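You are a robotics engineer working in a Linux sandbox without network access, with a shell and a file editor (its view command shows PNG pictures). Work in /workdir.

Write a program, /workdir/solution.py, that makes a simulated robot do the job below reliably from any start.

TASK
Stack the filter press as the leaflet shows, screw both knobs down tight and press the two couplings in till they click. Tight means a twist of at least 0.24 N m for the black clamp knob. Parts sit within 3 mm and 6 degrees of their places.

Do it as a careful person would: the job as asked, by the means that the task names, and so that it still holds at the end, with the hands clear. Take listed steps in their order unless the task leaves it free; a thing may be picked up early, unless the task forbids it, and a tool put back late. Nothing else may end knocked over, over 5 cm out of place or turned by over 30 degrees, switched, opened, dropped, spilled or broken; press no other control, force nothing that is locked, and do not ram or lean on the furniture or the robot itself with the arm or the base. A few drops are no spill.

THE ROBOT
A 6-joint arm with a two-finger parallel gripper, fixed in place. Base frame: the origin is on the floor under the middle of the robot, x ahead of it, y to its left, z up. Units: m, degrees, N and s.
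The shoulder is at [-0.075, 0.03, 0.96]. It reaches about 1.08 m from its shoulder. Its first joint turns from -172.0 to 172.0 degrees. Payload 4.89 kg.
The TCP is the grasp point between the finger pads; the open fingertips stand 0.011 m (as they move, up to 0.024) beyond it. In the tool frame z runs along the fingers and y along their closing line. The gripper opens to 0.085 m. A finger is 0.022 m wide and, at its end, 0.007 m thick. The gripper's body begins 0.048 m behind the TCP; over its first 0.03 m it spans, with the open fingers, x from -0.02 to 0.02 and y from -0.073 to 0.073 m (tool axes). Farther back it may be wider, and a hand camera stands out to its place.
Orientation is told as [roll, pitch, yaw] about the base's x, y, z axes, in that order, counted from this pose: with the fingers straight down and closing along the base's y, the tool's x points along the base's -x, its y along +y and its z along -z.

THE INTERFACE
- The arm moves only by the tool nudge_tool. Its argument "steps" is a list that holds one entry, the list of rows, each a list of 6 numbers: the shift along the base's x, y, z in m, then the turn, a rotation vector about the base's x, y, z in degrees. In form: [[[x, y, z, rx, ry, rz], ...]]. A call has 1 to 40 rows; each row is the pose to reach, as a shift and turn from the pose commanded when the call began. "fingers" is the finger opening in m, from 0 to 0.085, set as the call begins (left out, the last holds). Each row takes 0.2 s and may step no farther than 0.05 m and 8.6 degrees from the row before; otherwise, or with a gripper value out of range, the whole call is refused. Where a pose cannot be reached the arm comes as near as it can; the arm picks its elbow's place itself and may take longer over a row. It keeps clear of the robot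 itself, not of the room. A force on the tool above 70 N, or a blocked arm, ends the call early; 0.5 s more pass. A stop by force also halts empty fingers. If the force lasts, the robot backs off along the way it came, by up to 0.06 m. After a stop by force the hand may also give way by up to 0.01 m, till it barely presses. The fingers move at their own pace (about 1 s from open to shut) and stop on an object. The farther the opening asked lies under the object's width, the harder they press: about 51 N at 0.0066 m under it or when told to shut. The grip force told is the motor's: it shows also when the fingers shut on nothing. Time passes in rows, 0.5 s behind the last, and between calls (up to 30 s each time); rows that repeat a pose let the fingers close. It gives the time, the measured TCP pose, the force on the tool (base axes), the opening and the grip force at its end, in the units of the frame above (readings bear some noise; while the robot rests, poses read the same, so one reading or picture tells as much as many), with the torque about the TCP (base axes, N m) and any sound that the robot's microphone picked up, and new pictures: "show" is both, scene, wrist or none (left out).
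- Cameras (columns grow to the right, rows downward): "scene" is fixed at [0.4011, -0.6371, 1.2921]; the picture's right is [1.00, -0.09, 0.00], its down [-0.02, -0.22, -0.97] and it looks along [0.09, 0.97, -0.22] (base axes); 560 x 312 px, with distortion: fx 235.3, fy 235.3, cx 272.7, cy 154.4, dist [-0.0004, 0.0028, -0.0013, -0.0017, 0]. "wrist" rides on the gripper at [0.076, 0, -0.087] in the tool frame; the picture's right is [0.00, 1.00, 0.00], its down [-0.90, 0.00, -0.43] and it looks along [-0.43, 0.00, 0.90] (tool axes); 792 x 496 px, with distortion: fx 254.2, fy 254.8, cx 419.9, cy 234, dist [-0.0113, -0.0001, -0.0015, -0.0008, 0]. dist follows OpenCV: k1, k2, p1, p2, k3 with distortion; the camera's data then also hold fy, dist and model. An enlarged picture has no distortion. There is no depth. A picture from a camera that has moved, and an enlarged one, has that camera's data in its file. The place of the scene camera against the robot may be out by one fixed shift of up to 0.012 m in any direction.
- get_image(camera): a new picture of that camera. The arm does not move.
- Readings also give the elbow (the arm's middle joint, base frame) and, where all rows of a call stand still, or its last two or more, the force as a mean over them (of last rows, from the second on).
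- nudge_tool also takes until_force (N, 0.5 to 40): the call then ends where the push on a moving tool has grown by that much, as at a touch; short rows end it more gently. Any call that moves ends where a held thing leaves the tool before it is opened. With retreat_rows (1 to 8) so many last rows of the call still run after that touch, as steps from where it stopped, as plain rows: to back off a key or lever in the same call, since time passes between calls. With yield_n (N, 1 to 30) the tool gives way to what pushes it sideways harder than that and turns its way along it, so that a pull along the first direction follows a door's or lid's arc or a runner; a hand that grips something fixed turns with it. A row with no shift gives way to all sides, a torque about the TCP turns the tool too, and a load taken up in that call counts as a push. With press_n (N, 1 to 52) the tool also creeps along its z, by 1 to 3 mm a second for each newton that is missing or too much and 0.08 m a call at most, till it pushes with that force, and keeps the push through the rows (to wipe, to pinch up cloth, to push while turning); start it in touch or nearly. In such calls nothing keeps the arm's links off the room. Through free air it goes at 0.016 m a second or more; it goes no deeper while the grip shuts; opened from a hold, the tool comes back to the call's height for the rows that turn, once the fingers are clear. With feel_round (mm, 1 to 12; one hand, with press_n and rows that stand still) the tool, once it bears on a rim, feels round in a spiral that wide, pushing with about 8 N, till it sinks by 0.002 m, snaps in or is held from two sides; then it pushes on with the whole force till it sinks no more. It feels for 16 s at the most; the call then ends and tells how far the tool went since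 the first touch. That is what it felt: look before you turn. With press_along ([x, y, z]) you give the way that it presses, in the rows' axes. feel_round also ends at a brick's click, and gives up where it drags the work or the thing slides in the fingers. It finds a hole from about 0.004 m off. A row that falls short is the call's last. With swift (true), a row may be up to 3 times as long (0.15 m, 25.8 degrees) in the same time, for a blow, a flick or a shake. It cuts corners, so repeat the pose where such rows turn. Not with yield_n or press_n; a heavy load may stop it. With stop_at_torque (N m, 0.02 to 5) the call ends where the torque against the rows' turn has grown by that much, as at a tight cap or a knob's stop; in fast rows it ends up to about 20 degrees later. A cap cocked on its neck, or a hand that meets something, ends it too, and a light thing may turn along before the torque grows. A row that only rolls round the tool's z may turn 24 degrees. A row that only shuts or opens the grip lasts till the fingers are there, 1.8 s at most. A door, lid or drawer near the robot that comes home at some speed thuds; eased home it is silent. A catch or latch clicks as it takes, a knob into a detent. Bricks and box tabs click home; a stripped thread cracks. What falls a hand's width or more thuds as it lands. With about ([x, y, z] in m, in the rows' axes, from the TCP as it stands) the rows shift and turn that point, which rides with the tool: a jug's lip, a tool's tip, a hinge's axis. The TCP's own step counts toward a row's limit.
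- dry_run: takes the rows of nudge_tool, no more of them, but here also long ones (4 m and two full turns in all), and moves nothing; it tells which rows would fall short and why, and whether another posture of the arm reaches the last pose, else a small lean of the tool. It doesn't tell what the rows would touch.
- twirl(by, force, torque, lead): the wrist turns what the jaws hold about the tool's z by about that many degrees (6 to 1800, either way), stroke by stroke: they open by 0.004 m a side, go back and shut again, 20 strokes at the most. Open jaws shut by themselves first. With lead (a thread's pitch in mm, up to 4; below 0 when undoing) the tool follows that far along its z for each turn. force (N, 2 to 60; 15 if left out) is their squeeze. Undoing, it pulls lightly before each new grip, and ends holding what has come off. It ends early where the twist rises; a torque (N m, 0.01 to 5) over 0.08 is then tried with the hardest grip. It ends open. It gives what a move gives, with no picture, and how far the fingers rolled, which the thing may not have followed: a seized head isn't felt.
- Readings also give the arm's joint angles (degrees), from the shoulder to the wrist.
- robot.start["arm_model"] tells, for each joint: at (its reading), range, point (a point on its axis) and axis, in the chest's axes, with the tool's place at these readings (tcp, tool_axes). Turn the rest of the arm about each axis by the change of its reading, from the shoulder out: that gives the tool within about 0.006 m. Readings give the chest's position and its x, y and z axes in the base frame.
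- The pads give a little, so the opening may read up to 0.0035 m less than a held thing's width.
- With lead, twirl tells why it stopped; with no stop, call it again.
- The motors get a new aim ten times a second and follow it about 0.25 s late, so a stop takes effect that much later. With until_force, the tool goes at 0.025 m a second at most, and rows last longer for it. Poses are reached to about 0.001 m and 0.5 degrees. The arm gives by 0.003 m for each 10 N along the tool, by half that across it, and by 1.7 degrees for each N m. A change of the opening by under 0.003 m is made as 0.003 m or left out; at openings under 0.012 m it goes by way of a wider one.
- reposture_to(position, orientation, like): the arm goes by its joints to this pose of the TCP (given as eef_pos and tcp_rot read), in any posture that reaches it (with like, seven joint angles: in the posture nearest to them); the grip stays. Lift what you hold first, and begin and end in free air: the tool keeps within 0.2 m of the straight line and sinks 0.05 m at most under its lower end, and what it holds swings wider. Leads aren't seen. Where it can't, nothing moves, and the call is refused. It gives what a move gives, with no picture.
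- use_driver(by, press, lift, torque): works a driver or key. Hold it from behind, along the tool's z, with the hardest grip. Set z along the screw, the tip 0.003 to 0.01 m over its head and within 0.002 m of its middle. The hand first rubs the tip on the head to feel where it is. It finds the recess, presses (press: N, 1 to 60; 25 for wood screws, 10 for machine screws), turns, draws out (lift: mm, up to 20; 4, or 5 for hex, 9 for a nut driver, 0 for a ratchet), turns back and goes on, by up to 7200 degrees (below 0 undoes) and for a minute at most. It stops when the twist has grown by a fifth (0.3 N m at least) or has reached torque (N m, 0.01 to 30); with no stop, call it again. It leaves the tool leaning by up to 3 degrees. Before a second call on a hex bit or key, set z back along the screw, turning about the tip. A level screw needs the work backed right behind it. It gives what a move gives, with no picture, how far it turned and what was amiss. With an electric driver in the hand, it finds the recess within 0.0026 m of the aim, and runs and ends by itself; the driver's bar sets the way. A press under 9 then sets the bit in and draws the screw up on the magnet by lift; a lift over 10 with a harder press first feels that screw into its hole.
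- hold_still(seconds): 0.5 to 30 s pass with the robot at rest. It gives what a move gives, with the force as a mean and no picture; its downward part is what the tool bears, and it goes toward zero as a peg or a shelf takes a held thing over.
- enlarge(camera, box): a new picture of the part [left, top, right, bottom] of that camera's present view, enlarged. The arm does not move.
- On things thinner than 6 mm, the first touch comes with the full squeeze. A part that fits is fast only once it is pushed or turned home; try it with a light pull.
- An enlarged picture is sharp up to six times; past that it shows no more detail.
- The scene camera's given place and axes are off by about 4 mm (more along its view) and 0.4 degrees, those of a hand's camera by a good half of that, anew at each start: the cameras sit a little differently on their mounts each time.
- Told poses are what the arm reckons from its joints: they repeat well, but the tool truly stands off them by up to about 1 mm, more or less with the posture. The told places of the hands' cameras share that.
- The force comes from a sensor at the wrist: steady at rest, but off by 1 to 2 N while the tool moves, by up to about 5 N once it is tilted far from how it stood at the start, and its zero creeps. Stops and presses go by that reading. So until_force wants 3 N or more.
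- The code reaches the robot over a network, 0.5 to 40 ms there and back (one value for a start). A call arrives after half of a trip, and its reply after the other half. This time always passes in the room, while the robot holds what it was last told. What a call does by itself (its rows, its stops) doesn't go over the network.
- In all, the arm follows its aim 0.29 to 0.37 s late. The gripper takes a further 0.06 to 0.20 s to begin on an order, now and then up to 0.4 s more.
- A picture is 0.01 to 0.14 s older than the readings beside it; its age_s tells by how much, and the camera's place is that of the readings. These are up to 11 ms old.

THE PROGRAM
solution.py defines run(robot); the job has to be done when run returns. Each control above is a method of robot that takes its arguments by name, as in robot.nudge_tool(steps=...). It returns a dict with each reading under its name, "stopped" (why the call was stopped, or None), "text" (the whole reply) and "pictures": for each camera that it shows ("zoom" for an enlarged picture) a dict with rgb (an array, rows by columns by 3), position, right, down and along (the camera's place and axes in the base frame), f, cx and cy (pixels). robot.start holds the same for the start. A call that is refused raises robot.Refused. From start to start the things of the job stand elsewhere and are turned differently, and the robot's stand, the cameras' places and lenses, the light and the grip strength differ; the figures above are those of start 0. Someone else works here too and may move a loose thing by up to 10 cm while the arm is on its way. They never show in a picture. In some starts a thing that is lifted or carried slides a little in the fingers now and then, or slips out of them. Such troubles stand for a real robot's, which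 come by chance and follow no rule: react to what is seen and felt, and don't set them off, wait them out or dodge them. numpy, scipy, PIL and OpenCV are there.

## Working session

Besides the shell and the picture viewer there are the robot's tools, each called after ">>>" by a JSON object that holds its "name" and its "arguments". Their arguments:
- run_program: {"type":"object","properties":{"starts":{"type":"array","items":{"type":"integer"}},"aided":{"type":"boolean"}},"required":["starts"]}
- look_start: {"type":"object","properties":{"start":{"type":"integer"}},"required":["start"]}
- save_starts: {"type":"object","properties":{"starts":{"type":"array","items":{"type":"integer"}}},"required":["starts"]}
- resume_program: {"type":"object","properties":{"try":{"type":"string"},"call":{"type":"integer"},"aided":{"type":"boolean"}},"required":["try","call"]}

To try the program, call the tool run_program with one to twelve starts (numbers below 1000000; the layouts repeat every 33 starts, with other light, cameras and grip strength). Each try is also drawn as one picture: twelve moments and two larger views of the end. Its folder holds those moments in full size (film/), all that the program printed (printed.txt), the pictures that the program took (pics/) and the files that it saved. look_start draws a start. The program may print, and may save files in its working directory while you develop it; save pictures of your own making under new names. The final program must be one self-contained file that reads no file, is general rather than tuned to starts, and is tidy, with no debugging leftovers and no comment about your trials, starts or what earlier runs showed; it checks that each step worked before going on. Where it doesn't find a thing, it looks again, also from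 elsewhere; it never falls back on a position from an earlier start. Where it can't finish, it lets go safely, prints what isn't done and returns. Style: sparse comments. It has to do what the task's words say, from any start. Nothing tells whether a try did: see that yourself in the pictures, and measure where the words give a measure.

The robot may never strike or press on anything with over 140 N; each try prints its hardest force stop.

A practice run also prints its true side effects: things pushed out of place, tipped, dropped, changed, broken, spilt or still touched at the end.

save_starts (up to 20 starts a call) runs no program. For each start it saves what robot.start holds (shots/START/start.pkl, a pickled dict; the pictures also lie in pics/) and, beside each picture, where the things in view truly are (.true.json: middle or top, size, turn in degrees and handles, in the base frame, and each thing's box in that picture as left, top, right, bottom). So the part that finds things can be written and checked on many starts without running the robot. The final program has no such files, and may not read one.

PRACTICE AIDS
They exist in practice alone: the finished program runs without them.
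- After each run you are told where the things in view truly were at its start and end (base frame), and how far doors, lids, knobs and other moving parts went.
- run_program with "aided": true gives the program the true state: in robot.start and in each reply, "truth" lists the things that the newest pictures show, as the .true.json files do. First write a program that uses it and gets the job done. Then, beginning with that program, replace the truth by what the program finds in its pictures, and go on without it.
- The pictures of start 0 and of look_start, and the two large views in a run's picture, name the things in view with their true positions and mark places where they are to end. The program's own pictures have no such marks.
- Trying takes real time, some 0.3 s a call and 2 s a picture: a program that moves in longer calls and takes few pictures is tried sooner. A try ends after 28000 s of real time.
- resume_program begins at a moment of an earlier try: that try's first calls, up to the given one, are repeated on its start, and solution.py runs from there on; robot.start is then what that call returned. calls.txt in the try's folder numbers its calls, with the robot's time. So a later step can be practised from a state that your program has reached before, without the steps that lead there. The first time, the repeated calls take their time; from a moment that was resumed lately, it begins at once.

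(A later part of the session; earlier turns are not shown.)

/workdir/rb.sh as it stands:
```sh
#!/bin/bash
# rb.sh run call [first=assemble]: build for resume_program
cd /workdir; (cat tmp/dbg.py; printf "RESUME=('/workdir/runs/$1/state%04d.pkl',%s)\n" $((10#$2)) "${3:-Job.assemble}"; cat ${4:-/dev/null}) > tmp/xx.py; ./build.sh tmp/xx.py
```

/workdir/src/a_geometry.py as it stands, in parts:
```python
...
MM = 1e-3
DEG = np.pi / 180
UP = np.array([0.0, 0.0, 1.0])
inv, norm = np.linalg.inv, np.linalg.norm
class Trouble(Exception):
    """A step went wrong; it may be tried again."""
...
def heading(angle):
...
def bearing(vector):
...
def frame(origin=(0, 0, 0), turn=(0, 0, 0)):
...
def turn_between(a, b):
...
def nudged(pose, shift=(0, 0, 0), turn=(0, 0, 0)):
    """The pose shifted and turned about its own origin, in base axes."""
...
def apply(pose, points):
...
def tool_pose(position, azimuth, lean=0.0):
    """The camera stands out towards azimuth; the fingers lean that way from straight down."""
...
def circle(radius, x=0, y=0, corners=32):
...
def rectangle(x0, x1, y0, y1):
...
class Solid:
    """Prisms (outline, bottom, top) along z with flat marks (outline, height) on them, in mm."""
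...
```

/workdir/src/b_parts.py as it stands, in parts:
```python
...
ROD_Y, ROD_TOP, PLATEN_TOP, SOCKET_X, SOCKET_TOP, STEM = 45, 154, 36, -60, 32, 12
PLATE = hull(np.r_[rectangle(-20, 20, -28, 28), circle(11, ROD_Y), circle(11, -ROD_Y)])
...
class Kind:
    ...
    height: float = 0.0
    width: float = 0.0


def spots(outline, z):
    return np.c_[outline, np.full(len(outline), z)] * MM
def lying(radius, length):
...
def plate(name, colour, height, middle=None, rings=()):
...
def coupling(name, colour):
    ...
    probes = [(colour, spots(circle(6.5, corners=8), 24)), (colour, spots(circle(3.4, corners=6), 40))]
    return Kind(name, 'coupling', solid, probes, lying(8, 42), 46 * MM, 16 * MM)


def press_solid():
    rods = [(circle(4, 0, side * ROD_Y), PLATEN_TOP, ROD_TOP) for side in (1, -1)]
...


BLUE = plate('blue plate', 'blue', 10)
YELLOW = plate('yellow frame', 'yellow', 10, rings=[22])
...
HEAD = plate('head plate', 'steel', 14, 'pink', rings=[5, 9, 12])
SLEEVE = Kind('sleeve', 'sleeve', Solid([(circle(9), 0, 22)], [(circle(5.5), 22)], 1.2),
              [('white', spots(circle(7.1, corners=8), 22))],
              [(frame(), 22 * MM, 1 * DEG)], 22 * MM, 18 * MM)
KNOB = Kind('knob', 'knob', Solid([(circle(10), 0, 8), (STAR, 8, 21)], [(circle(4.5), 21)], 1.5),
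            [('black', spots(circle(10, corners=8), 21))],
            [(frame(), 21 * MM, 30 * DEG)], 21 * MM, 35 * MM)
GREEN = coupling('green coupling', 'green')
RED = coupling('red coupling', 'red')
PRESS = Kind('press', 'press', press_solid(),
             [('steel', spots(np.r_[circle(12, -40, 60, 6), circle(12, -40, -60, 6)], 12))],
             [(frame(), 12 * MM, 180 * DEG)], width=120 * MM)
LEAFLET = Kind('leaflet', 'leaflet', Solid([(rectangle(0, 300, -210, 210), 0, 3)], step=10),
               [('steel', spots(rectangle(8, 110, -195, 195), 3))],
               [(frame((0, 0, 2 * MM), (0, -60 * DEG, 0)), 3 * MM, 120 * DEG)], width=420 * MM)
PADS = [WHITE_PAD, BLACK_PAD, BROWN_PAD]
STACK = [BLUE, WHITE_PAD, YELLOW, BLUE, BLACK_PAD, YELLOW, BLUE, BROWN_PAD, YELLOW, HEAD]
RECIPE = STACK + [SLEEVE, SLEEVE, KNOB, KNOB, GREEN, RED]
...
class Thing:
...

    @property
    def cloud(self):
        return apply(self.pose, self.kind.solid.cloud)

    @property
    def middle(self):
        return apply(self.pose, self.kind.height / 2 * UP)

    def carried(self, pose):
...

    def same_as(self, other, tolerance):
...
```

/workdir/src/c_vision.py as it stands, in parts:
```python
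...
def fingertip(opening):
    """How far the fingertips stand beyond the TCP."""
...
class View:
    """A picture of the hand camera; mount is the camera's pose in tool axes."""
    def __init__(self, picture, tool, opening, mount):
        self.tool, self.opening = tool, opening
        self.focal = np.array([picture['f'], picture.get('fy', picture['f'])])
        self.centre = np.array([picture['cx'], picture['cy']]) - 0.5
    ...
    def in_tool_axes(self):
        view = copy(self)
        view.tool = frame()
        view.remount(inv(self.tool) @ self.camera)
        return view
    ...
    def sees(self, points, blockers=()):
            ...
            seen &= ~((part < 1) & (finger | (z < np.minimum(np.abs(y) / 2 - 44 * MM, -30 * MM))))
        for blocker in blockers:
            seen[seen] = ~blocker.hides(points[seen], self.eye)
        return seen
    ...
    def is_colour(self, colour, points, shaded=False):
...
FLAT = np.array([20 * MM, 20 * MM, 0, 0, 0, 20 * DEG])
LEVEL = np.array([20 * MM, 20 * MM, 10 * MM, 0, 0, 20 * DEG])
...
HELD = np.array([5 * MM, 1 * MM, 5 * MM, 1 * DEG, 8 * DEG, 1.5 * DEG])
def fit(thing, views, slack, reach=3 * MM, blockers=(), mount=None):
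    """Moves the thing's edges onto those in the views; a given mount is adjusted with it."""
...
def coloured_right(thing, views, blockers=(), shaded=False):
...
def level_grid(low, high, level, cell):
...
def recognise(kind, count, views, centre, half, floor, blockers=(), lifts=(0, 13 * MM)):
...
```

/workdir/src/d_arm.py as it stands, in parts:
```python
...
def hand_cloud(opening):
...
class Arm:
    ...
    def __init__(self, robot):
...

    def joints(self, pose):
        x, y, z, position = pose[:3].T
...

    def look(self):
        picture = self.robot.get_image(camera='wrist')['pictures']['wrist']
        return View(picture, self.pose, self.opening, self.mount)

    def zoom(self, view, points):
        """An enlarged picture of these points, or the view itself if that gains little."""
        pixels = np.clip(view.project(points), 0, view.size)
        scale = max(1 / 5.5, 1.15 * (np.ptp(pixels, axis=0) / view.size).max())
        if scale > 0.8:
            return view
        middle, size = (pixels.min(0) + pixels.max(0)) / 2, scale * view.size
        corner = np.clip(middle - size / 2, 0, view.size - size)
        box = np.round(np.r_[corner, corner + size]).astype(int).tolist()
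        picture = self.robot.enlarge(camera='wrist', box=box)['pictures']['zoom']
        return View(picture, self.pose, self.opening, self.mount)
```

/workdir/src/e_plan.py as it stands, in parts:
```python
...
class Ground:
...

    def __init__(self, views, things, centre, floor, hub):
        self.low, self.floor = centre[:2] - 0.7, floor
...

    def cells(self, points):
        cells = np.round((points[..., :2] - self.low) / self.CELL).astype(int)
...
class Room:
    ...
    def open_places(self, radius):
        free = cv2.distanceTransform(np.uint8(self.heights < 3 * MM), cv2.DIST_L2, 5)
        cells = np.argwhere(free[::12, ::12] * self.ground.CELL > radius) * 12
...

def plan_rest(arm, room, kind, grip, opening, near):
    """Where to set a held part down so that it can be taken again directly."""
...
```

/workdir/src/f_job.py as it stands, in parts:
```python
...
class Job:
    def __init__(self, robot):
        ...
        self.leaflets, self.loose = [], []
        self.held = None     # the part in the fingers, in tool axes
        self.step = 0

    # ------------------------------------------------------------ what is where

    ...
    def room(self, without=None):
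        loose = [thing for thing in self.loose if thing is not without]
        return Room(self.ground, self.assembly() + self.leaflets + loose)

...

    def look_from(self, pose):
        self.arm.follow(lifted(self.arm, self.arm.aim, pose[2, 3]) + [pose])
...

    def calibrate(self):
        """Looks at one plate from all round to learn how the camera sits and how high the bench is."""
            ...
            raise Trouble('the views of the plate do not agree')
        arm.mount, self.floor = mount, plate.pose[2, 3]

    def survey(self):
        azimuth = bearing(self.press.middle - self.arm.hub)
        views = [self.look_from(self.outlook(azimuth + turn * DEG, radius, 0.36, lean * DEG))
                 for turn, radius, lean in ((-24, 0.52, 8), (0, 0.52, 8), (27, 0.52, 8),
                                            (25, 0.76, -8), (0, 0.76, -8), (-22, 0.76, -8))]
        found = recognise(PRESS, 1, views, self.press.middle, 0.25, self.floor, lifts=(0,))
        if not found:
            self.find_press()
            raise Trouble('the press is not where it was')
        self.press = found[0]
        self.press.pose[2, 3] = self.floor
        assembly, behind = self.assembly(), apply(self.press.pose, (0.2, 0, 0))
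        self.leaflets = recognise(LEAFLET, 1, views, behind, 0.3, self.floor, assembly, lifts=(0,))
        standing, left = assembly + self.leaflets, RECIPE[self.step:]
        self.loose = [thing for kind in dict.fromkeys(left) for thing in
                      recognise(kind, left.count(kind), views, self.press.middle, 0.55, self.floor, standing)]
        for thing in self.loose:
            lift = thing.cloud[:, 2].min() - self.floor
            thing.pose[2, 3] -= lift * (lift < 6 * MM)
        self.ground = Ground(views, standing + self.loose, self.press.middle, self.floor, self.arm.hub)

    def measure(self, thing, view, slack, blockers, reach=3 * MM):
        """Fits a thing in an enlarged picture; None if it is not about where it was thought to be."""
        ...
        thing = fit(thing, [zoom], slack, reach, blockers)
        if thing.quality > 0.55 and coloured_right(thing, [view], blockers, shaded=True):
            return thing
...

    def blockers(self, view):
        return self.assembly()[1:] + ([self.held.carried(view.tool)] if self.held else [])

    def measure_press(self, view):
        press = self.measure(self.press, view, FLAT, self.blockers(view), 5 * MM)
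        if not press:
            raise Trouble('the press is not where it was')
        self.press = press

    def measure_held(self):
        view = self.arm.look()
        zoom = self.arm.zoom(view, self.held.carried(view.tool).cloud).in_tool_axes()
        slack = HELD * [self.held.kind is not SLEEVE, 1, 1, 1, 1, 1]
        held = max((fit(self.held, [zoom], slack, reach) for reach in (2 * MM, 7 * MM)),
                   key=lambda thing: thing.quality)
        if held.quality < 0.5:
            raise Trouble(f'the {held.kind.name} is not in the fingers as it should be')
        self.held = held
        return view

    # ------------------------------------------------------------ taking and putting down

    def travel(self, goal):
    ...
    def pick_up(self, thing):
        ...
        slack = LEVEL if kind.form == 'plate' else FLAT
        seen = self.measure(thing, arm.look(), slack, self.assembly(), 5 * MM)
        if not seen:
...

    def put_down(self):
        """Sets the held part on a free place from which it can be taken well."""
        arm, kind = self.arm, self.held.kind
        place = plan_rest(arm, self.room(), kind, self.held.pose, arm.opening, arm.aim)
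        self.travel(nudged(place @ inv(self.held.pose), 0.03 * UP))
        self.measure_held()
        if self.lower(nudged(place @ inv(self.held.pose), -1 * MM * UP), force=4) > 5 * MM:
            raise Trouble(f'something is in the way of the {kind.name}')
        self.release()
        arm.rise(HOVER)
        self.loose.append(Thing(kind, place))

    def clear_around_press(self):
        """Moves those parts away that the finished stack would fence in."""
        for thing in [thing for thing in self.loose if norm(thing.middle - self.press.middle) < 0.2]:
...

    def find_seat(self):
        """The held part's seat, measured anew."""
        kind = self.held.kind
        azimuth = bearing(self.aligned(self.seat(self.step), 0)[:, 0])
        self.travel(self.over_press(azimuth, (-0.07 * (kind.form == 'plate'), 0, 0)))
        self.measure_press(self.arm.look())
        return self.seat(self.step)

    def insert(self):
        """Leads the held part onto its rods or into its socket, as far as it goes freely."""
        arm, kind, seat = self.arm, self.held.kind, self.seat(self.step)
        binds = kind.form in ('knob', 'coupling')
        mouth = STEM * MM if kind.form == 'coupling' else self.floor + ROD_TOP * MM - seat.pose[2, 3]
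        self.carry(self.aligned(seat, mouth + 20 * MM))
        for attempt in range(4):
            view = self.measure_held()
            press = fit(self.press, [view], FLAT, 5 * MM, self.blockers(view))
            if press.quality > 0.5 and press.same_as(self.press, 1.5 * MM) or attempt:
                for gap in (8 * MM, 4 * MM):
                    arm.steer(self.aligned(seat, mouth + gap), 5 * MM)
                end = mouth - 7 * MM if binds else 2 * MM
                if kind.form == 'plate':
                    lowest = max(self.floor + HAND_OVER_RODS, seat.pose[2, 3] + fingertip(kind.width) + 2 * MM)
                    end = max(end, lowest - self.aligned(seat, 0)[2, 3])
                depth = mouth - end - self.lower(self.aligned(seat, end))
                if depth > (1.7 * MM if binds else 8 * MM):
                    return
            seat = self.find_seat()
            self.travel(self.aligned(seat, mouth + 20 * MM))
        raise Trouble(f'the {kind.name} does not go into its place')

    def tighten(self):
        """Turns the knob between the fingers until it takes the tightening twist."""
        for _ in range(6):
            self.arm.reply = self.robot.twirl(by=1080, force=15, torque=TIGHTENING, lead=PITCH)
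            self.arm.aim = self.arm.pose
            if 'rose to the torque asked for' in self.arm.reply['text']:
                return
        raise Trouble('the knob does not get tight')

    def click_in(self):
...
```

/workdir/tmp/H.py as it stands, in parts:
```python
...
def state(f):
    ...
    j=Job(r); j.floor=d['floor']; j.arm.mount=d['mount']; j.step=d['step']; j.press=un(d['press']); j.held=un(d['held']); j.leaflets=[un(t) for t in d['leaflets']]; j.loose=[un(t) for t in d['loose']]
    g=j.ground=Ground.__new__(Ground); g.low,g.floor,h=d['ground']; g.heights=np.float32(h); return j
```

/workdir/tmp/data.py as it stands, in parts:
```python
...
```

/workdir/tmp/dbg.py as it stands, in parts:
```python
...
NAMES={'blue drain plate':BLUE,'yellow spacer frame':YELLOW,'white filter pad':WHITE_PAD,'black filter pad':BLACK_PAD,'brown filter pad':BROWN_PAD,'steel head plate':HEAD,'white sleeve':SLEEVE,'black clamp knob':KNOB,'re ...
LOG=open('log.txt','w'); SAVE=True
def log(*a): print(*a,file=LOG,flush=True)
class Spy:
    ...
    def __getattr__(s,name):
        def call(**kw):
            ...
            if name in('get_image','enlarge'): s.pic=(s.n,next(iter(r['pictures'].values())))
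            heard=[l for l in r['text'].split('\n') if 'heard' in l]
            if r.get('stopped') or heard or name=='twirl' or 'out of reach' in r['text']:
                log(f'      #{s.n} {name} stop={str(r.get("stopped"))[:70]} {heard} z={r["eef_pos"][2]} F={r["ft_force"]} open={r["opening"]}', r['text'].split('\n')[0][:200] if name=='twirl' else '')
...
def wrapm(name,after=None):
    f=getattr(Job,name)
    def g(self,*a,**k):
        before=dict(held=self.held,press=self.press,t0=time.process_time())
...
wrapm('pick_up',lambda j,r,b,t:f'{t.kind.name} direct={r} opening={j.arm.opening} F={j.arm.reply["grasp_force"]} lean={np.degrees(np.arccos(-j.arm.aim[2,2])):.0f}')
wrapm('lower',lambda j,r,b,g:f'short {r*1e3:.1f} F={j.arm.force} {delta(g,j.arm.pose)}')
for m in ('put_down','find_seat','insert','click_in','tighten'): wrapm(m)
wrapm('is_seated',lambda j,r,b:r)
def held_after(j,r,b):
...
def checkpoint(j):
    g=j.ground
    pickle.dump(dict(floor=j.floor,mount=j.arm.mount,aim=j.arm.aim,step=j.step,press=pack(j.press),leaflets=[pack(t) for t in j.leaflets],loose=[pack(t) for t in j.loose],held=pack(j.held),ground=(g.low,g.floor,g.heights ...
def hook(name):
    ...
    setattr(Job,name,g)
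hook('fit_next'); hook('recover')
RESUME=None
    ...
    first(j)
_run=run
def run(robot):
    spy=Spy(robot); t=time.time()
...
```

```bash
cd /workdir; python3 - <<'E'
s=open('src/e_plan.py').read()
old=s[s.index("    def __init__(self, views, things, centre, floor, hub):"):s.index("    def cells(self, points):")]
new='''    def __init__(self, centre, floor):
        self.low, self.floor = centre[:2] - 0.7, floor
        self.heights = np.zeros((699, 699), np.float32)
        self.racks = np.zeros(self.heights.shape, bool)

    def carve(self, views, things, hub):
        """A point is free if the bench top shows behind it in some view."""
        coarse = level_grid(self.low + 2 * MM, self.low + 1.398, self.floor, 3 * self.CELL)
        heights = np.full(coarse.shape[:2], 0.45, np.float32)
        for height in np.arange(0, 0.16, 0.012):
            for view in views:
                open_ = heights > height
                points = coarse[open_] + height * UP
                free = view.sees(points) & view.is_colour('bench', points)
                heights[open_] = np.where(free, height, heights[open_])
        heights = np.minimum(heights, np.maximum(0.02, 2 * norm((coarse - hub)[..., :2], axis=-1) - 0.9))
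        self.heights = np.kron(cv2.medianBlur(np.float32(heights), 3), np.ones((3, 3), np.float32))
        for thing in things:
            cloud = thing.cloud
            margin = 14 * MM + min(cloud[:, 2].max() - self.floor, 20 * MM)
            near = np.zeros(self.heights.shape, np.uint8)
            self.fill(near, cloud, 1)
            near = cv2.dilate(near, self.disc(margin)) > 0
            if thing.kind in PADS and cloud[:, 2].min() - self.floor > 6 * MM:
                self.racks |= near & (self.heights > 0)
            self.heights[near] = 0
        self.heights[self.racks] = 0.1 * MM

'''
s=s.replace(old,new)
s=s.replace("np.uint8(self.heights < 3 * MM)","np.uint8(self.heights == 0)")
old=s[s.index("def plan_rest"):]
new='''def plan_rest(arm, room, held, near):
    """A place from which the held part can be taken directly, and how far above it to let go."""
    kind, rest = held.kind, held.kind.rests[0][0]
    hand = hand_cloud(round(arm.opening / MM))
    drop = max(0, 1 * MM - apply(rest @ inv(held.pose), hand)[:, 2].min())
    options = []
    for place in room.open_places(norm(apply(rest, kind.solid.cloud)[:, :2], axis=1).max() + 0.035):
        radius = norm((place - arm.hub)[:2])
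        if 0.48 < radius < 0.86:
            options.append((norm(place - near[:3, 3]) + 2 * max(0, radius - 0.78), *place))
    for _, *place in sorted(options)[:120]:
        poses = [frame(place, yaw * UP) @ rest for yaw in np.arange(0, 360, 20) * DEG]
        for pose in sorted(poses, key=lambda pose: norm(turn_between(near, pose @ inv(held.pose)))):
            tool = nudged(pose @ inv(held.pose), drop * UP)
            if (arm.reaches(tool) and arm.reaches(nudged(tool, 0.05 * UP))
                    and abs(arm.joints(tool)[5]) < 165 * DEG
                    and room.clearance(arm.body(tool, arm.opening)) >= 14 * MM):
                again = plan_grasp(arm, room, Thing(kind, pose), direct_only=True)
                if again and again.cost < 4:
                    return pose, drop
    raise Trouble(f'there is no free place for the {kind.name}')


'''
s=s.replace(old,new)
open('src/e_plan.py','w').write(s)

s=open('src/c_vision.py').read()
s=s.replace("""        self.tool, self.opening = tool, opening
""","""        self.tool, self.opening, self.load = tool, opening, []
""")
s=s.replace("view.tool = frame()\n","view.tool, view.load = frame(), []\n")
s=s.replace("        for blocker in blockers:\n            seen[seen]","        for blocker in [*self.load, *blockers]:\n            seen[seen]")
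open('src/c_vision.py','w').write(s)
s=open('src/d_arm.py').read()
s=s.replace("""        picture = self.robot.enlarge(camera='wrist', box=box)['pictures']['zoom']
        return View(picture, self.pose, self.opening, self.mount)
""","""        picture = self.robot.enlarge(camera='wrist', box=box)['pictures']['zoom']
        zoom = View(picture, self.pose, self.opening, self.mount)
        zoom.load, zoom.tone = view.load, view.tone
        return zoom
""")
open('src/d_arm.py','w').write(s)
E
python3 - <<'E'
import sys; sys.path.insert(0,'/workdir/tmp')
from S import *
print(level_grid(np.array([0.2,0.3])+2*MM,np.array([0.2,0.3])+1.398,0,6*MM).shape)
E
ls runs/022_start2/pics | tail -40 | tr '\n' ' '
```

```text
(233, 233, 3)
448_zoom.json 448_zoom.png 454_wrist.json 454_wrist.png 455_zoom.json 455_zoom.png 461_wrist.json 461_wrist.png 462_zoom.json 462_zoom.png 465_wrist.json 465_wrist.png 466_zoom.json 466_zoom.png 468_wrist.json 468_wrist.png 469_zoom.json 469_zoom.png 471_wrist.json 471_wrist.png 472_zoom.json 472_zoom.png 480_wrist.json 480_wrist.png 481_zoom.json 481_zoom.png 501_wrist.json 501_wrist.png 503_wrist.json 503_wrist.png 505_wrist.json 505_wrist.png 508_wrist.json 508_wrist.png 510_wrist.json 510_wrist.png 512_wrist.json 512_wrist.png 514_wrist.json 514_wrist.png 
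```

```bash
cd /workdir; cp src/f_job.py tmp/f_job_v1.py; python3 - <<'E'
s=open('src/f_job.py').read()
def rep(a,b,new):
    global s
    i=s.index(a); j=s.index(b,i) if b else len(s)
    s=s[:i]+new+s[j:]
s=s.replace("""        self.held = None     # the part in the fingers, in tool axes
        self.step = 0
""","""        self.held = None     # the part in the fingers, in tool axes
        self.placed = None   # the part that is on the press but not yet home
        self.step = self.surveys = 0
""")
s=s.replace("""        loose = [thing for thing in self.loose if thing is not without]
""","""        loose = [thing for thing in self.loose + [self.placed] if thing and thing is not without]
""")
rep("    def look_from(self, pose):","    def calibrate",'''    def look(self):
        view = self.arm.look()
        view.load = [self.held.carried(view.tool)] if self.held else []
        return view

    def look_from(self, pose):
        self.arm.follow(lifted(self.arm, self.arm.aim, pose[2, 3]) + [pose])
        if not self.held and self.arm.opening < 0.08:
            self.arm.fingers(WIDE_OPEN)
        return self.look()

    def spot_press(self, views, centre, half):
        for base in recognise(BASE, 1, views, centre, half, self.floor, lifts=(0,)):
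            base.pose[2, 3] = self.floor
            earlier, self.press = self.press, Thing(PRESS, base.pose)
            press = fit(self.press, views, FLAT, 5 * MM, self.assembly()[1:])
            self.press = press if press.quality > 0.5 else earlier
            return self.press is press
        return False

    def find_press(self):
        for azimuth, lean in np.array([(10, -8), (25, 0), (-10, 0), (-35, -8), (45, -8)]) * DEG:
            view = self.look_from(self.outlook(azimuth, 0.5, 0.53, lean))
            if self.spot_press([view], self.arm.hub + 0.75 * heading(azimuth), 0.65):
                return view
        raise Trouble('the press is not in sight')

''')
s=s.replace("""        arm.mount, self.floor = mount, plate.pose[2, 3]
""","""        arm.mount, self.floor = mount, plate.pose[2, 3]
        self.ground = Ground(self.press.middle, self.floor)
""")
rep("    def survey(self):","    def measure(self",'''    def survey(self):
        """Finds all that is left on the bench; each survey looks from somewhat other places."""
        azimuth = bearing(self.press.middle - self.arm.hub) + (0, 9, -9)[self.surveys % 3] * DEG
        height = (0.36, 0.32)[self.surveys % 2]
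        self.surveys += 1
        views = [self.look_from(self.outlook(azimuth + turn * DEG, radius, height, lean * DEG))
                 for turn, radius, lean in ((-24, 0.52, 8), (0, 0.52, 8), (27, 0.52, 8),
                                            (25, 0.76, -8), (0, 0.76, -8), (-22, 0.76, -8))]
        if not self.spot_press(views, self.press.middle, 0.25):
            self.find_press()
            raise Trouble('the press is not where it was')
        assembly, behind = self.assembly(), apply(self.press.pose, (0.2, 0, 0))
        self.leaflets = recognise(LEAFLET, 1, views, behind, 0.3, self.floor, assembly, lifts=(0,))
        standing, left = assembly + self.leaflets, RECIPE[self.step + bool(self.held):]
        self.loose = [thing for kind in dict.fromkeys(left) for thing in
                      recognise(kind, left.count(kind), views, self.press.middle, 0.55, self.floor, standing)]
        for thing in self.loose:
            lift = thing.cloud[:, 2].min() - self.floor
            thing.pose[2, 3] -= lift * (lift < 6 * MM)
        self.ground.carve(views, standing + self.loose, self.arm.hub)

''')
rep("    def blockers(self, view):","    # ------------------------------------------------------------ taking",'''    def measure_press(self, view):
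        press = self.measure(self.press, view, FLAT, self.assembly()[1:], 5 * MM)
        if not press:
            raise Trouble('the press is not where it was')
        self.press = press

    def measure_held(self, strict=True):
        view = self.look()
        zoom = self.arm.zoom(view, view.load[0].cloud).in_tool_axes()
        slack = HELD * [self.held.kind is not SLEEVE, 1, 1, 1, 1, 1]
        held = max((fit(self.held, [zoom], slack, reach) for reach in (2 * MM, 7 * MM)),
                   key=lambda thing: thing.quality)
        if held.quality > 0.5:
            self.held = held
        elif strict:
            raise Trouble(f'the {held.kind.name} is not in the fingers as it should be')
        return view

''')
s=s.replace("seen = self.measure(thing, arm.look(), slack","seen = self.measure(thing, self.look(), slack")
rep("    def put_down(self):","    def clear_around_press",'''    def put_down(self):
        """Sets the held part on a free place from which it can be taken well."""
        arm, kind = self.arm, self.held.kind
        place, drop = plan_rest(arm, self.room(), self.held, arm.aim)
        self.travel(nudged(place @ inv(self.held.pose), (drop + 0.03) * UP))
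        self.measure_held(strict=False)
        short = self.lower(nudged(place @ inv(self.held.pose), (drop - 1 * MM) * UP), force=4)
        self.release()
        arm.rise(HOVER)
        self.loose.append(Thing(kind, place))
        if short > 5 * MM:
            raise Trouble(f'the {kind.name} may not lie flat')

''')
rep("    def find_seat(self):",None,'''    def find_seat(self):
        """The next part's seat, measured anew; the red coupling's moves with the head plate."""
        self.measure_press(view := self.look())
        seat = self.seat(self.step)
        if seat.kind is RED:
            head = self.seat(RECIPE.index(HEAD))
            others = self.assembly()[len(STACK) + 1:]
            seen = self.measure(head, view, LEVEL, others)
            seat = seat.carried(frame((seen.middle - head.middle) * [1, 1, 0])) if seen else seat
        return seat

    def insert(self):
        """Leads the held part onto its rods or into its socket, as far as it goes freely."""
        arm, kind, seat = self.arm, self.held.kind, self.seat(self.step)
        plugs, binds = kind.form == 'coupling', kind.form in ('knob', 'coupling')
        mouth = STEM * MM if plugs else self.floor + ROD_TOP * MM - seat.pose[2, 3]
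        azimuth = bearing(self.aligned(seat, 0)[:, 0])
        lookout = self.over_press(azimuth, (-0.07 * (kind.form == 'plate' or kind is GREEN), 0, 0))
        move, doubtful = self.carry, plugs
        for _ in range(5):
            if doubtful:
                move(lookout)
                seat, move = self.find_seat(), self.travel
            move(self.aligned(seat, mouth + 20 * MM))
            view, move = self.measure_held(), self.travel
            press = fit(self.press, [view], FLAT, 5 * MM, self.assembly()[1:])
            if doubtful or press.quality > 0.5 and press.same_as(self.press, 1.5 * MM):
                for gap in (8 * MM, 4 * MM):
                    arm.steer(self.aligned(seat, mouth + gap), 5 * MM)
                end = mouth - 7 * MM if binds else 2 * MM
                if kind.form == 'plate':
                    lowest = max(self.floor + HAND_OVER_RODS, seat.pose[2, 3] + fingertip(kind.width) + 2 * MM)
                    end = max(end, lowest - self.aligned(seat, 0)[2, 3])
                depth = mouth - end - self.lower(self.aligned(seat, end), 14 if plugs else 6)
                if depth > (1.5 * MM if binds else 8 * MM):
                    self.placed = self.held.carried(arm.pose)
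                    return
                arm.rise(15 * MM, 5 * MM)
            doubtful = True
        raise Trouble(f'the {kind.name} does not go into its place')

    def tighten(self):
        """Turns the knob between the fingers until it takes the tightening twist."""
        self.held = None
        for _ in range(5):
            self.arm.reply = self.robot.twirl(by=1080, force=15, torque=TIGHTENING, lead=PITCH)
            self.arm.aim = self.arm.pose
            if 'rose to the torque asked for' in self.arm.reply['text']:
                return
        raise Trouble('the knob does not get tight')

    def retighten(self, knob):
        grasp = plan_grasp(self.arm, Room(self.ground, self.assembly(len(STACK)) + self.leaflets), knob, True)
        if not grasp:
            raise Trouble('the knob is out of reach')
        self.travel(nudged(grasp.pose, 0.03 * UP))
        self.arm.steer(nudged(grasp.pose, 0.025 * UP), fingers=grasp.opening)
        if self.lower(grasp.pose) > 3 * MM:
            raise Trouble('something is in the way of the knob')
        self.tighten()
        self.arm.rise(0.03)

    def click_in(self, seat):
        """Presses the standing coupling home with the shut fingers."""
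        arm = self.arm
        top = apply(seat.pose, (seat.kind.height + fingertip(0)) * UP)
        pose = tool_pose(top, bearing(-self.press.pose[:, 0 if seat.kind is GREEN else 1]))
        self.travel(nudged(pose, HOVER * UP))
        arm.fingers(0)
        arm.steer(nudged(pose, 16 * MM * UP))
        unloaded = arm.force[2]
        self.lower(nudged(pose, -3 * MM * UP))
        try:
            while not arm.clicked and arm.force[2] - unloaded < 56 and arm.aim[2, 3] > pose[2, 3] - 0.025:
                arm.rise(-2 * MM, 1 * MM)
        except Trouble:
            if not arm.clicked:
                raise
        arm.line(nudged(pose, HOVER * UP), 10 * MM)

    def inspect(self):
        """Looks for the next part on the press; tells its seat and how far it stands over it."""
        kind = RECIPE[self.step]
        azimuth = bearing(self.arm.aim[:, 0] if kind.form == 'plate' else -self.press.pose[:, 0])
        self.travel(self.over_press(azimuth))
        self.arm.fingers(WIDE_OPEN)
        self.placed, seat = None, self.find_seat()
        view = self.look()
        zoom = self.arm.zoom(view, np.r_[seat.cloud, seat.cloud + 10 * MM * UP])
        lifts = np.arange(0, 12, 4) * MM if kind.form in ('knob', 'coupling') else [0]
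        seen = max((fit(seat.carried(frame(lift * UP)), [zoom], LEVEL, 3 * MM, self.assembly())
                    for lift in lifts), key=lambda thing: thing.quality)
        offset = seen.middle - seat.middle
        if (seen.quality > 0.55 and norm(offset[:2]) < 2.8 * MM
                and coloured_right(seen, [view], self.assembly(), shaded=True)):
            self.placed = seen
        return seat, offset[2]

    def finish(self, fastened=False):
        """Sees the part on the press home; tells whether there is one."""
        kind = RECIPE[self.step]
        for _ in range(3):
            seat, height = self.inspect()
            if not self.placed:
                return False
            if kind is KNOB and not fastened:
                self.retighten(self.placed)
            elif kind.form == 'coupling' and not fastened:
                self.click_in(seat)
            elif abs(height) < 2.8 * MM:
                self.step, self.placed = self.step + 1, None
                return True
            fastened = not fastened
        raise Trouble(f'the {kind.name} does not come home')

    def fetch(self, kind):
        thing = self.choose(kind)
        for _ in range(3):
            if self.pick_up(thing):
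                return
            self.put_down()
            thing = self.loose[-1]
        raise Trouble(f'the {kind.name} cannot be taken well')

    def fit_next(self):
        arm, kind = self.arm, RECIPE[self.step]
        self.fetch(kind)
        self.insert()
        if kind is KNOB:
            self.tighten()
        else:
            self.release()
        if kind.form == 'coupling':
            arm.line(arm.aim @ frame((0, 0, -0.04)), 10 * MM)
        else:
            arm.line(lifted(arm, arm.aim, self.floor + ROD_TOP * MM + HOVER)[0])
        if not self.finish(fastened=kind is KNOB):
            raise Trouble(f'the {kind.name} is not in its place')
        if kind is KNOB and RECIPE[self.step] is not KNOB:
            self.retighten(self.seat(self.step - 2))

    # ------------------------------------------------------------ the whole

    def back_off(self):
        """Opens fingers that hold nothing, and goes straight up."""
        arm = self.arm
        arm.send([arm.aim] * 4)
        if arm.reply['grasp_force'] < 5 or arm.opening < 3 * MM:
            self.held = None
        if not self.held:
            arm.fingers(min(arm.opening + 10 * MM, WIDE_OPEN))
        arm.line(lifted(arm, arm.aim, self.floor + ROD_TOP * MM + HOVER)[0], 15 * MM)

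    def take_stock(self):
        self.back_off()
        if not self.ground:
            self.calibrate()
        self.survey()
        if self.held:
            self.put_down()
        elif RECIPE[self.step:].count(RECIPE[self.step]) > sum(t.kind is RECIPE[self.step] for t in self.loose):
            self.finish()
        self.clear_around_press()

    def work(self):
        troubles = []
        while self.step < len(RECIPE) and troubles.count(self.step) < 7:
            try:
                self.take_stock()
                while self.step < len(RECIPE):
                    self.fit_next()
            except (Trouble, self.robot.Refused) as trouble:
                print('Trouble:', trouble)
                troubles.append(self.step)

    def withdraw(self):
        self.back_off()
        if self.held:
            self.put_down()
        self.arm.follow(lifted(self.arm, self.arm.aim, self.floor + 0.36))


def run(robot):
    job = Job(robot)
    job.work()
    try:
        job.withdraw()
    except (Trouble, robot.Refused) as trouble:
        print('Trouble:', trouble)
    left = [kind.name for kind in RECIPE[job.step:]]
    print('Not fitted: ' + ', '.join(left) if left else 'The filter press is assembled.')
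''')
open('src/f_job.py','w').write(s)

s=open('src/b_parts.py').read()
i=s.index("def press_solid"); j=s.index("BLUE = plate")
s=s[:i]+'''def press_part(prisms, marks=()):
    foot = [(rectangle(-74.5, 50, -84, 84), 0, 12), (circle(10.5, SOCKET_X), 12, SOCKET_TOP)]
    solid = Solid(foot + prisms, [(circle(5.6, SOCKET_X), SOCKET_TOP), *marks], 3.0)
    probes = [('steel', spots(np.r_[circle(12, -40, 60, 6), circle(12, -40, -60, 6)], 12))]
    return Kind('press', 'press', solid, probes, [(frame(), 12 * MM, 180 * DEG)], width=120 * MM)


'''+s[j:]
i=s.index("PRESS = Kind"); j=s.index("LEAFLET = ")
s=s[:i]+'''BASE = press_part([])
PRESS = press_part([(PLATE[:, ::-1], 12, PLATEN_TOP), (circle(4, 0, ROD_Y), PLATEN_TOP, ROD_TOP),
                    (circle(4, 0, -ROD_Y), PLATEN_TOP, ROD_TOP)], [(circle(3.85), PLATEN_TOP)])
'''+s[j:]
open('src/b_parts.py','w').write(s)
s=open('src/d_arm.py').read()
s=s.replace('''    def joints(self, pose):''','''    @property
    def clicked(self):
        return any(line.startswith('heard') and ('snap' in line or 'click' in line)
                   for line in self.reply['text'].splitlines())

    def joints(self, pose):''')
open('src/d_arm.py','w').write(s)

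s=open('tmp/dbg.py').read()
s=s.replace("for m in ('put_down','find_seat','insert','click_in','tighten'): wrapm(m)\nwrapm('is_seated',lambda j,r,b:r)",
"""for m in ('put_down','insert','click_in','tighten','retighten'): wrapm(m)
wrapm('inspect',lambda j,r,b:f'height {r[1]*1e3:.1f} '+(f'q{j.placed.quality:.2f} off {(j.placed.middle-r[0].middle)*1e3} '+terr(j,j.placed) if j.placed else 'NONE')+' seat '+terr(j,r[0]))""")
s=s.replace("def g(self,*a,**k):","def g(self,*a,**k):").replace("lambda j,r,b,g:f'short","lambda j,r,b,g,*_:f'short")
s=s.replace("hook('recover')","hook('take_stock')")
s=s.replace("g=j.ground\n","g=j.ground\n    if not g: return\n").replace("g.heights.astype(np.float16))","g.heights.astype(np.float16),g.racks),placed=pack(j.placed)")
s=s.replace("g=j.ground=Ground.__new__(Ground); g.low,g.floor,h=d['ground']; g.heights=np.float32(h)","g=j.ground=Ground(np.zeros(3),0); g.low,g.floor,h,*r=d['ground']; g.heights=np.float32(h)[:699,:699]; g.racks=r[0] if r else g.racks; j.placed=unpack(d.get('placed'))")
s=s.replace("_run=run\n","""def onward(j):
    f=j.take_stock
    def skip(): j.take_stock=f
    j.take_stock=skip; j.work(); j.withdraw()
def stock(j): j.work(); j.withdraw()
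_run=run
""")
s=s.replace("            if r.get('stopped') or heard or","            if r.get('stopped') or heard or VERBOSE or").replace("SAVE=True","SAVE=True; VERBOSE=False")
s=s.replace("r['text'].split('\\n')[0][:200] if name=='twirl' else '')","[l for l in r['text'].split('\\n') if 'roll' in l or 'turn' in l] if name=='twirl' else '')")
open('tmp/dbg.py','w').write(s)
s=open('tmp/H.py').read()
s=s.replace("g=j.ground=Ground.__new__(Ground); g.low,g.floor,h=d['ground']; g.heights=np.float32(h); return j","g=j.ground=Ground(np.zeros(3),0); g.low,g.floor,h,*r=d['ground']; g.heights=np.float32(h)[:699,:699]; g.racks=r[0] if r else g.racks; return j")
open('tmp/H.py','w').write(s)
E
sed -i 's/Job.assemble/onward/' rb.sh; cat runs/022_start2/pics/501_wrist.json; cat runs/022_start2/pics/000_wrist.json;  grep -n "heard" -r runs/011_start2/printed.txt | head -3
```

```text
{"position": [0.4233, -0.279, 1.1967], "right": [0.6074, 0.7943, -0.0013], "down": [0.7575, -0.5788, 0.3022], "along": [0.2393, -0.1845, -0.9533], "f": 254.2, "cx": 419.9, "cy": 234.0, "fy": 254.8, "dist": [-0.0113, -0.0001, -0.0015, -0.0008, 0], "model": "radial", "age_s": 0.138}{"position": [0.2551, -0.2921, 1.0948], "right": [-0.0007, 1.0, 0.0031], "down": [0.9026, -0.0007, 0.4304], "along": [0.4304, 0.0031, -0.9026], "f": 254.2, "cx": 419.9, "cy": 234.0, "fy": 254.8, "dist": [-0.0113, -0.0001, -0.0015, -0.0008, 0], "model": "radial", "age_s": 0.124}5:press45 781.6 [0.7242, -0.16, 0.9189] [0.0, 0.1, 90.3] F [-2.4, -0.2, 4.9] T [0.06, 0.14, -0.02] 0.0 38.1 ['mean force: [-2.06, 0.93, 39.33]', 'heard: snap', 'stops so far: 1, the hardest at 70 N', 'stopped in row 4: the force on the tool passed its limit at 70 N (the readings are from after the stop); the commanded pose is now the measured one']
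```

```bash
cd /workdir; cat >> tmp/H.py <<'E'
import json
from PIL import Image
def pic(run,name):
    d=json.load(open(f'/workdir/runs/{run}/pics/{name}.json')); d['rgb']=np.array(Image.open(f'/workdir/runs/{run}/pics/{name}.png').convert('RGB')); return d
TOLD=frame((0.076,0,-0.087))@frame(turn=Rotation.from_matrix(np.c_[[0,1,0],[-0.9026,0,-0.4304],[-0.4304,0,0.9026]]).as_rotvec())
def pview(run,name,mount,opening=0.085):
    d=pic(run,name); return View(d,toldof(d)@inv(TOLD),opening,mount)
E
cat > tmp/t12.py <<'E'
import sys; sys.path.insert(0,'/workdir/tmp')
from H import *
j=state('runs/022_start2/state0449.pkl'); p0=j.press
vs=[pview('022_start2',f'{n}_wrist',j.arm.mount) for n in (503,505,508,510,512,514)]
print(j.spot_press(vs,p0.middle,0.25),j.press.quality,(j.press.middle-p0.middle)*1e3)
for v in vs: print(j.spot_press([v],p0.middle,0.25),j.press.quality,(j.press.middle-p0.middle)*1e3)
for n in sorted(FS)[int(sys.argv[1])::2]:
    o=load(n); T=truth(o); th=pickle.load(open(f'tmp/scene{n}.pkl','rb')); P=Thing(PRESS,th[0][1]); L=Thing(LEAFLET,th[1][1])
    j.step=0; j.floor=0.74
    ok=j.spot_press([viewof(o,'over')],j.arm.hub+0.75*heading(10*DEG),0.65); a=(ok,round(j.press.quality,2),(norm(j.press.middle-P.middle)*1e3).round(1))
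    vs=[cview(o,f's{k}',n) for k in range(6)]
    ok=j.spot_press(vs,P.middle,0.25); b=(ok,round(j.press.quality,2),(norm(j.press.middle-P.middle)*1e3).round(1))
    out=[]
    for k in (GREEN,RED,KNOB):
        for t in recognise(k,RECIPE.count(k),vs,P.middle,0.55,0.74,[P,L]):
            e=min((t.middle-u['centre'] for u in T if NAMES.get(u['name']) is k),key=norm); out.append(f'{k.name[:3]} {t.quality:.2f} {norm(e)*1e3:.1f}')
    print(n,*a,*b,out,flush=True)
E
export OMP_NUM_THREADS=1; python3 tmp/t12.py 0 > tmp/o0 & python3 tmp/t12.py 1 > tmp/o1; wait; cat tmp/o0; tail -n +8 tmp/o1
```

```text
True 0.6641651031894934 [-0.2518 -0.435   0.    ]
True 0.863768115942029 [ 0.4537 -0.9119  0.    ]
True 0.7556109725685786 [-0.0902 -1.2929  0.    ]
False 0.7556109725685786 [-0.0902 -1.2929  0.    ]
True 0.723404255319149 [-0.2483  0.6855  0.    ]
False 0.723404255319149 [-0.2483  0.6855  0.    ]
True 0.5023696682464455 [238.2013  67.017    0.    ]
1 True 0.75 0.9 True 0.72 0.3 ['gre 0.63 1.9', 'red 0.71 1.1', 'kno 0.81 0.9', 'kno 0.81 0.8']
3 True 0.77 4.9 True 0.78 0.2 ['gre 0.67 1.2', 'red 0.74 0.6', 'kno 0.84 1.2', 'kno 0.84 1.2']
5 True 0.81 3.5 True 0.79 0.4 ['gre 0.64 0.5', 'red 0.74 0.9', 'kno 0.86 0.9', 'kno 0.85 0.9']
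7 True 0.7 4.0 True 0.77 0.8 ['gre 0.68 0.8', 'red 0.75 1.3', 'kno 0.88 0.6', 'kno 0.87 1.7']
9 True 0.75 3.8 True 0.76 0.1 ['gre 0.66 0.5', 'red 0.78 0.5', 'kno 0.86 0.5', 'kno 0.84 0.9']
11 True 0.77 2.9 True 0.76 0.6 ['gre 0.61 0.4', 'red 0.81 0.9', 'kno 0.92 0.6', 'kno 0.85 0.7']
13 True 0.75 3.5 True 0.73 0.0 ['gre 0.66 0.7', 'red 0.71 0.8', 'kno 0.83 0.6', 'kno 0.79 0.9']
15 True 0.81 2.5 True 0.77 0.3 ['gre 0.71 1.2', 'red 0.64 0.8', 'kno 0.86 0.5', 'kno 0.84 1.2']
17 True 0.7 5.1 True 0.76 0.6 ['gre 0.72 1.6', 'red 0.65 0.2', 'kno 0.84 0.7', 'kno 0.81 1.0']
19 True 0.58 4.1 True 0.67 0.5 ['gre 0.59 0.9', 'red 0.67 0.5', 'kno 0.75 0.6', 'kno 0.75 1.9']
21 True 0.81 2.2 True 0.76 0.8 ['gre 0.65 0.6', 'red 0.66 1.0', 'kno 0.82 2.3', 'kno 0.79 0.8']
23 True 0.85 1.4 True 0.82 0.7 ['gre 0.68 0.4', 'red 0.79 0.6', 'kno 0.84 0.5', 'kno 0.82 0.6']
25 True 0.8 1.6 True 0.8 0.2 ['gre 0.67 0.8', 'red 0.72 1.5', 'kno 0.85 0.8', 'kno 0.79 0.4']
27 True 0.8 1.1 True 0.79 0.0 ['gre 0.71 1.0', 'red 0.70 0.7', 'kno 0.89 0.7', 'kno 0.83 0.5']
29 True 0.62 7.9 True 0.64 1.3 ['gre 0.65 0.5', 'red 0.65 0.6', 'kno 0.75 2.5', 'kno 0.72 1.9']
31 True 0.68 1.8 True 0.74 0.0 ['gre 0.60 0.7', 'red 0.66 0.6', 'kno 0.85 1.3', 'kno 0.83 1.0']Traceback (most recent call last):
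  File "/workdir/tmp/t12.py", line 8, in <module>
    o=load(n); T=truth(o); th=pickle.load(open(f'tmp/scene{n}.pkl','rb')); P=Thing(PRESS,th[0][1]); L=Thing(LEAFLET,th[1][1])
                                          ~~~~^^^^^^^^^^^^^^^^^^^^^^^^^^
FileNotFoundError: [Errno 2] No such file or directory: 'tmp/scene0.pkl'
```

```bash
cd /workdir; python3 - <<'E'
s=open('src/b_parts.py').read()
s=s.replace("""    width: float = 0.0

""","""    width: float = 0.0
    match: float = 0.55    # the share of its edges that has to show

""")
s=s.replace("lying(8, 42), 46 * MM, 16 * MM)","lying(8, 42), 46 * MM, 16 * MM, 0.48)")
open('src/b_parts.py','w').write(s)
s=open('src/c_vision.py').read()
s=s.replace("thing.quality > 0.55","thing.quality > kind.match")
open('src/c_vision.py','w').write(s)
s=open('src/f_job.py').read()
s=s.replace("if thing.quality > 0.55 and","if thing.quality > thing.kind.match and").replace("seen.quality > 0.55","seen.quality > kind.match").replace("press if press.quality > 0.5 else","press if press.quality > PRESS.match else")
open('src/f_job.py','w').write(s)
E
cat > tmp/x.py <<'E'
def first(j):
    global VERBOSE
    j.retighten(j.seat(12))
    f=Job.click_in
    def g(self,seat):
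        global VERBOSE
        VERBOSE=True; f(self,seat); VERBOSE=False
    Job.click_in=g
    onward(j)
RESUME=(RESUME[0],first)
E
./rb.sh 022_start2 389 onward tmp/x.py
```

```text
(no output)
```

>>> {"name": "resume_program", "arguments": {"try": "022_start2", "call": 389, "aided": true}}

```text
start 2: the program ran to its end; ended at 1300 s after 189 calls; force stops 0; side effects: none; picture: runs/023_start2/film.png
truly, at the start (base frame, m): blue drain plate middle [0.491, -0.125, 0.745], turned 109.0 degrees; white filter pad middle [0.699, -0.336, 0.756], turned -94.0 degrees; yellow spacer frame middle [0.455, 0.151, 0.745], turned -5.0 degrees; blue drain plate middle [0.479, 0.006, 0.745], turned 176.0 degrees; black filter pad middle [0.789, -0.342, 0.756], turned -94.0 degrees; yellow spacer frame middle [0.667, 0.165, 0.745], turned -95.0 degrees; blue drain plate middle [0.793, 0.009, 0.745], turned -118.0 degrees; brown filter pad middle [0.61, -0.33, 0.756], turned -94.0 degrees; yellow spacer frame middle [0.854, 0.149, 0.745], turned 176.0 degrees; steel head plate middle [0.603, -0.491, 0.747], turned 99.0 degrees; white sleeve middle [0.529, -0.262, 0.751], turned 174.0 degrees; white sleeve middle [0.668, -0.474, 0.751], turned -35.0 degrees; black clamp knob middle [0.839, -0.207, 0.75], turned -168.0 degrees; black clamp knob middle [0.721, -0.48, 0.75], turned 21.0 degrees; red inlet coupling middle [0.486, -0.22, 0.748], turned -73.0 degrees; green outlet coupling middle [0.698, 0.054, 0.748], turned 32.0 degrees
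truly, at the end (base frame, m): blue drain plate middle [0.723, -0.159, 0.805], turned 90.0 degrees; white filter pad middle [0.724, -0.16, 0.788], turned -90.0 degrees; yellow spacer frame middle [0.723, -0.16, 0.819], turned -90.0 degrees; blue drain plate middle [0.723, -0.16, 0.781], turned 90.0 degrees; black filter pad middle [0.723, -0.16, 0.812], turned -90.0 degrees; yellow spacer frame middle [0.723, -0.16, 0.843], turned 90.0 degrees; blue drain plate middle [0.724, -0.16, 0.829], turned 90.0 degrees; brown filter pad middle [0.723, -0.159, 0.836], turned -90.0 degrees; yellow spacer frame middle [0.723, -0.16, 0.795], turned 90.0 degrees; steel head plate middle [0.724, -0.16, 0.855], turned 90.0 degrees; white sleeve middle [0.724, -0.115, 0.872], turned -157.0 degrees; white sleeve middle [0.722, -0.205, 0.872], turned -6.0 degrees; black clamp knob middle [0.723, -0.205, 0.894], turned 91.0 degrees; black clamp knob middle [0.723, -0.115, 0.894], turned 12.0 degrees; red inlet coupling middle [0.486, -0.22, 0.748], turned -73.0 degrees; green outlet coupling middle [0.662, -0.16, 0.794], turned 164.0 degrees
Trouble: the green coupling is not in its place
Trouble: no green coupling is in sight and within reach
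Trouble: no green coupling is in sight and within reach
Trouble: no green coupling is in sight and within reach
Trouble: no green coupling is in sight and within reach
Trouble: no green coupling is in sight and within reach
Trouble: the press is not where it was
```

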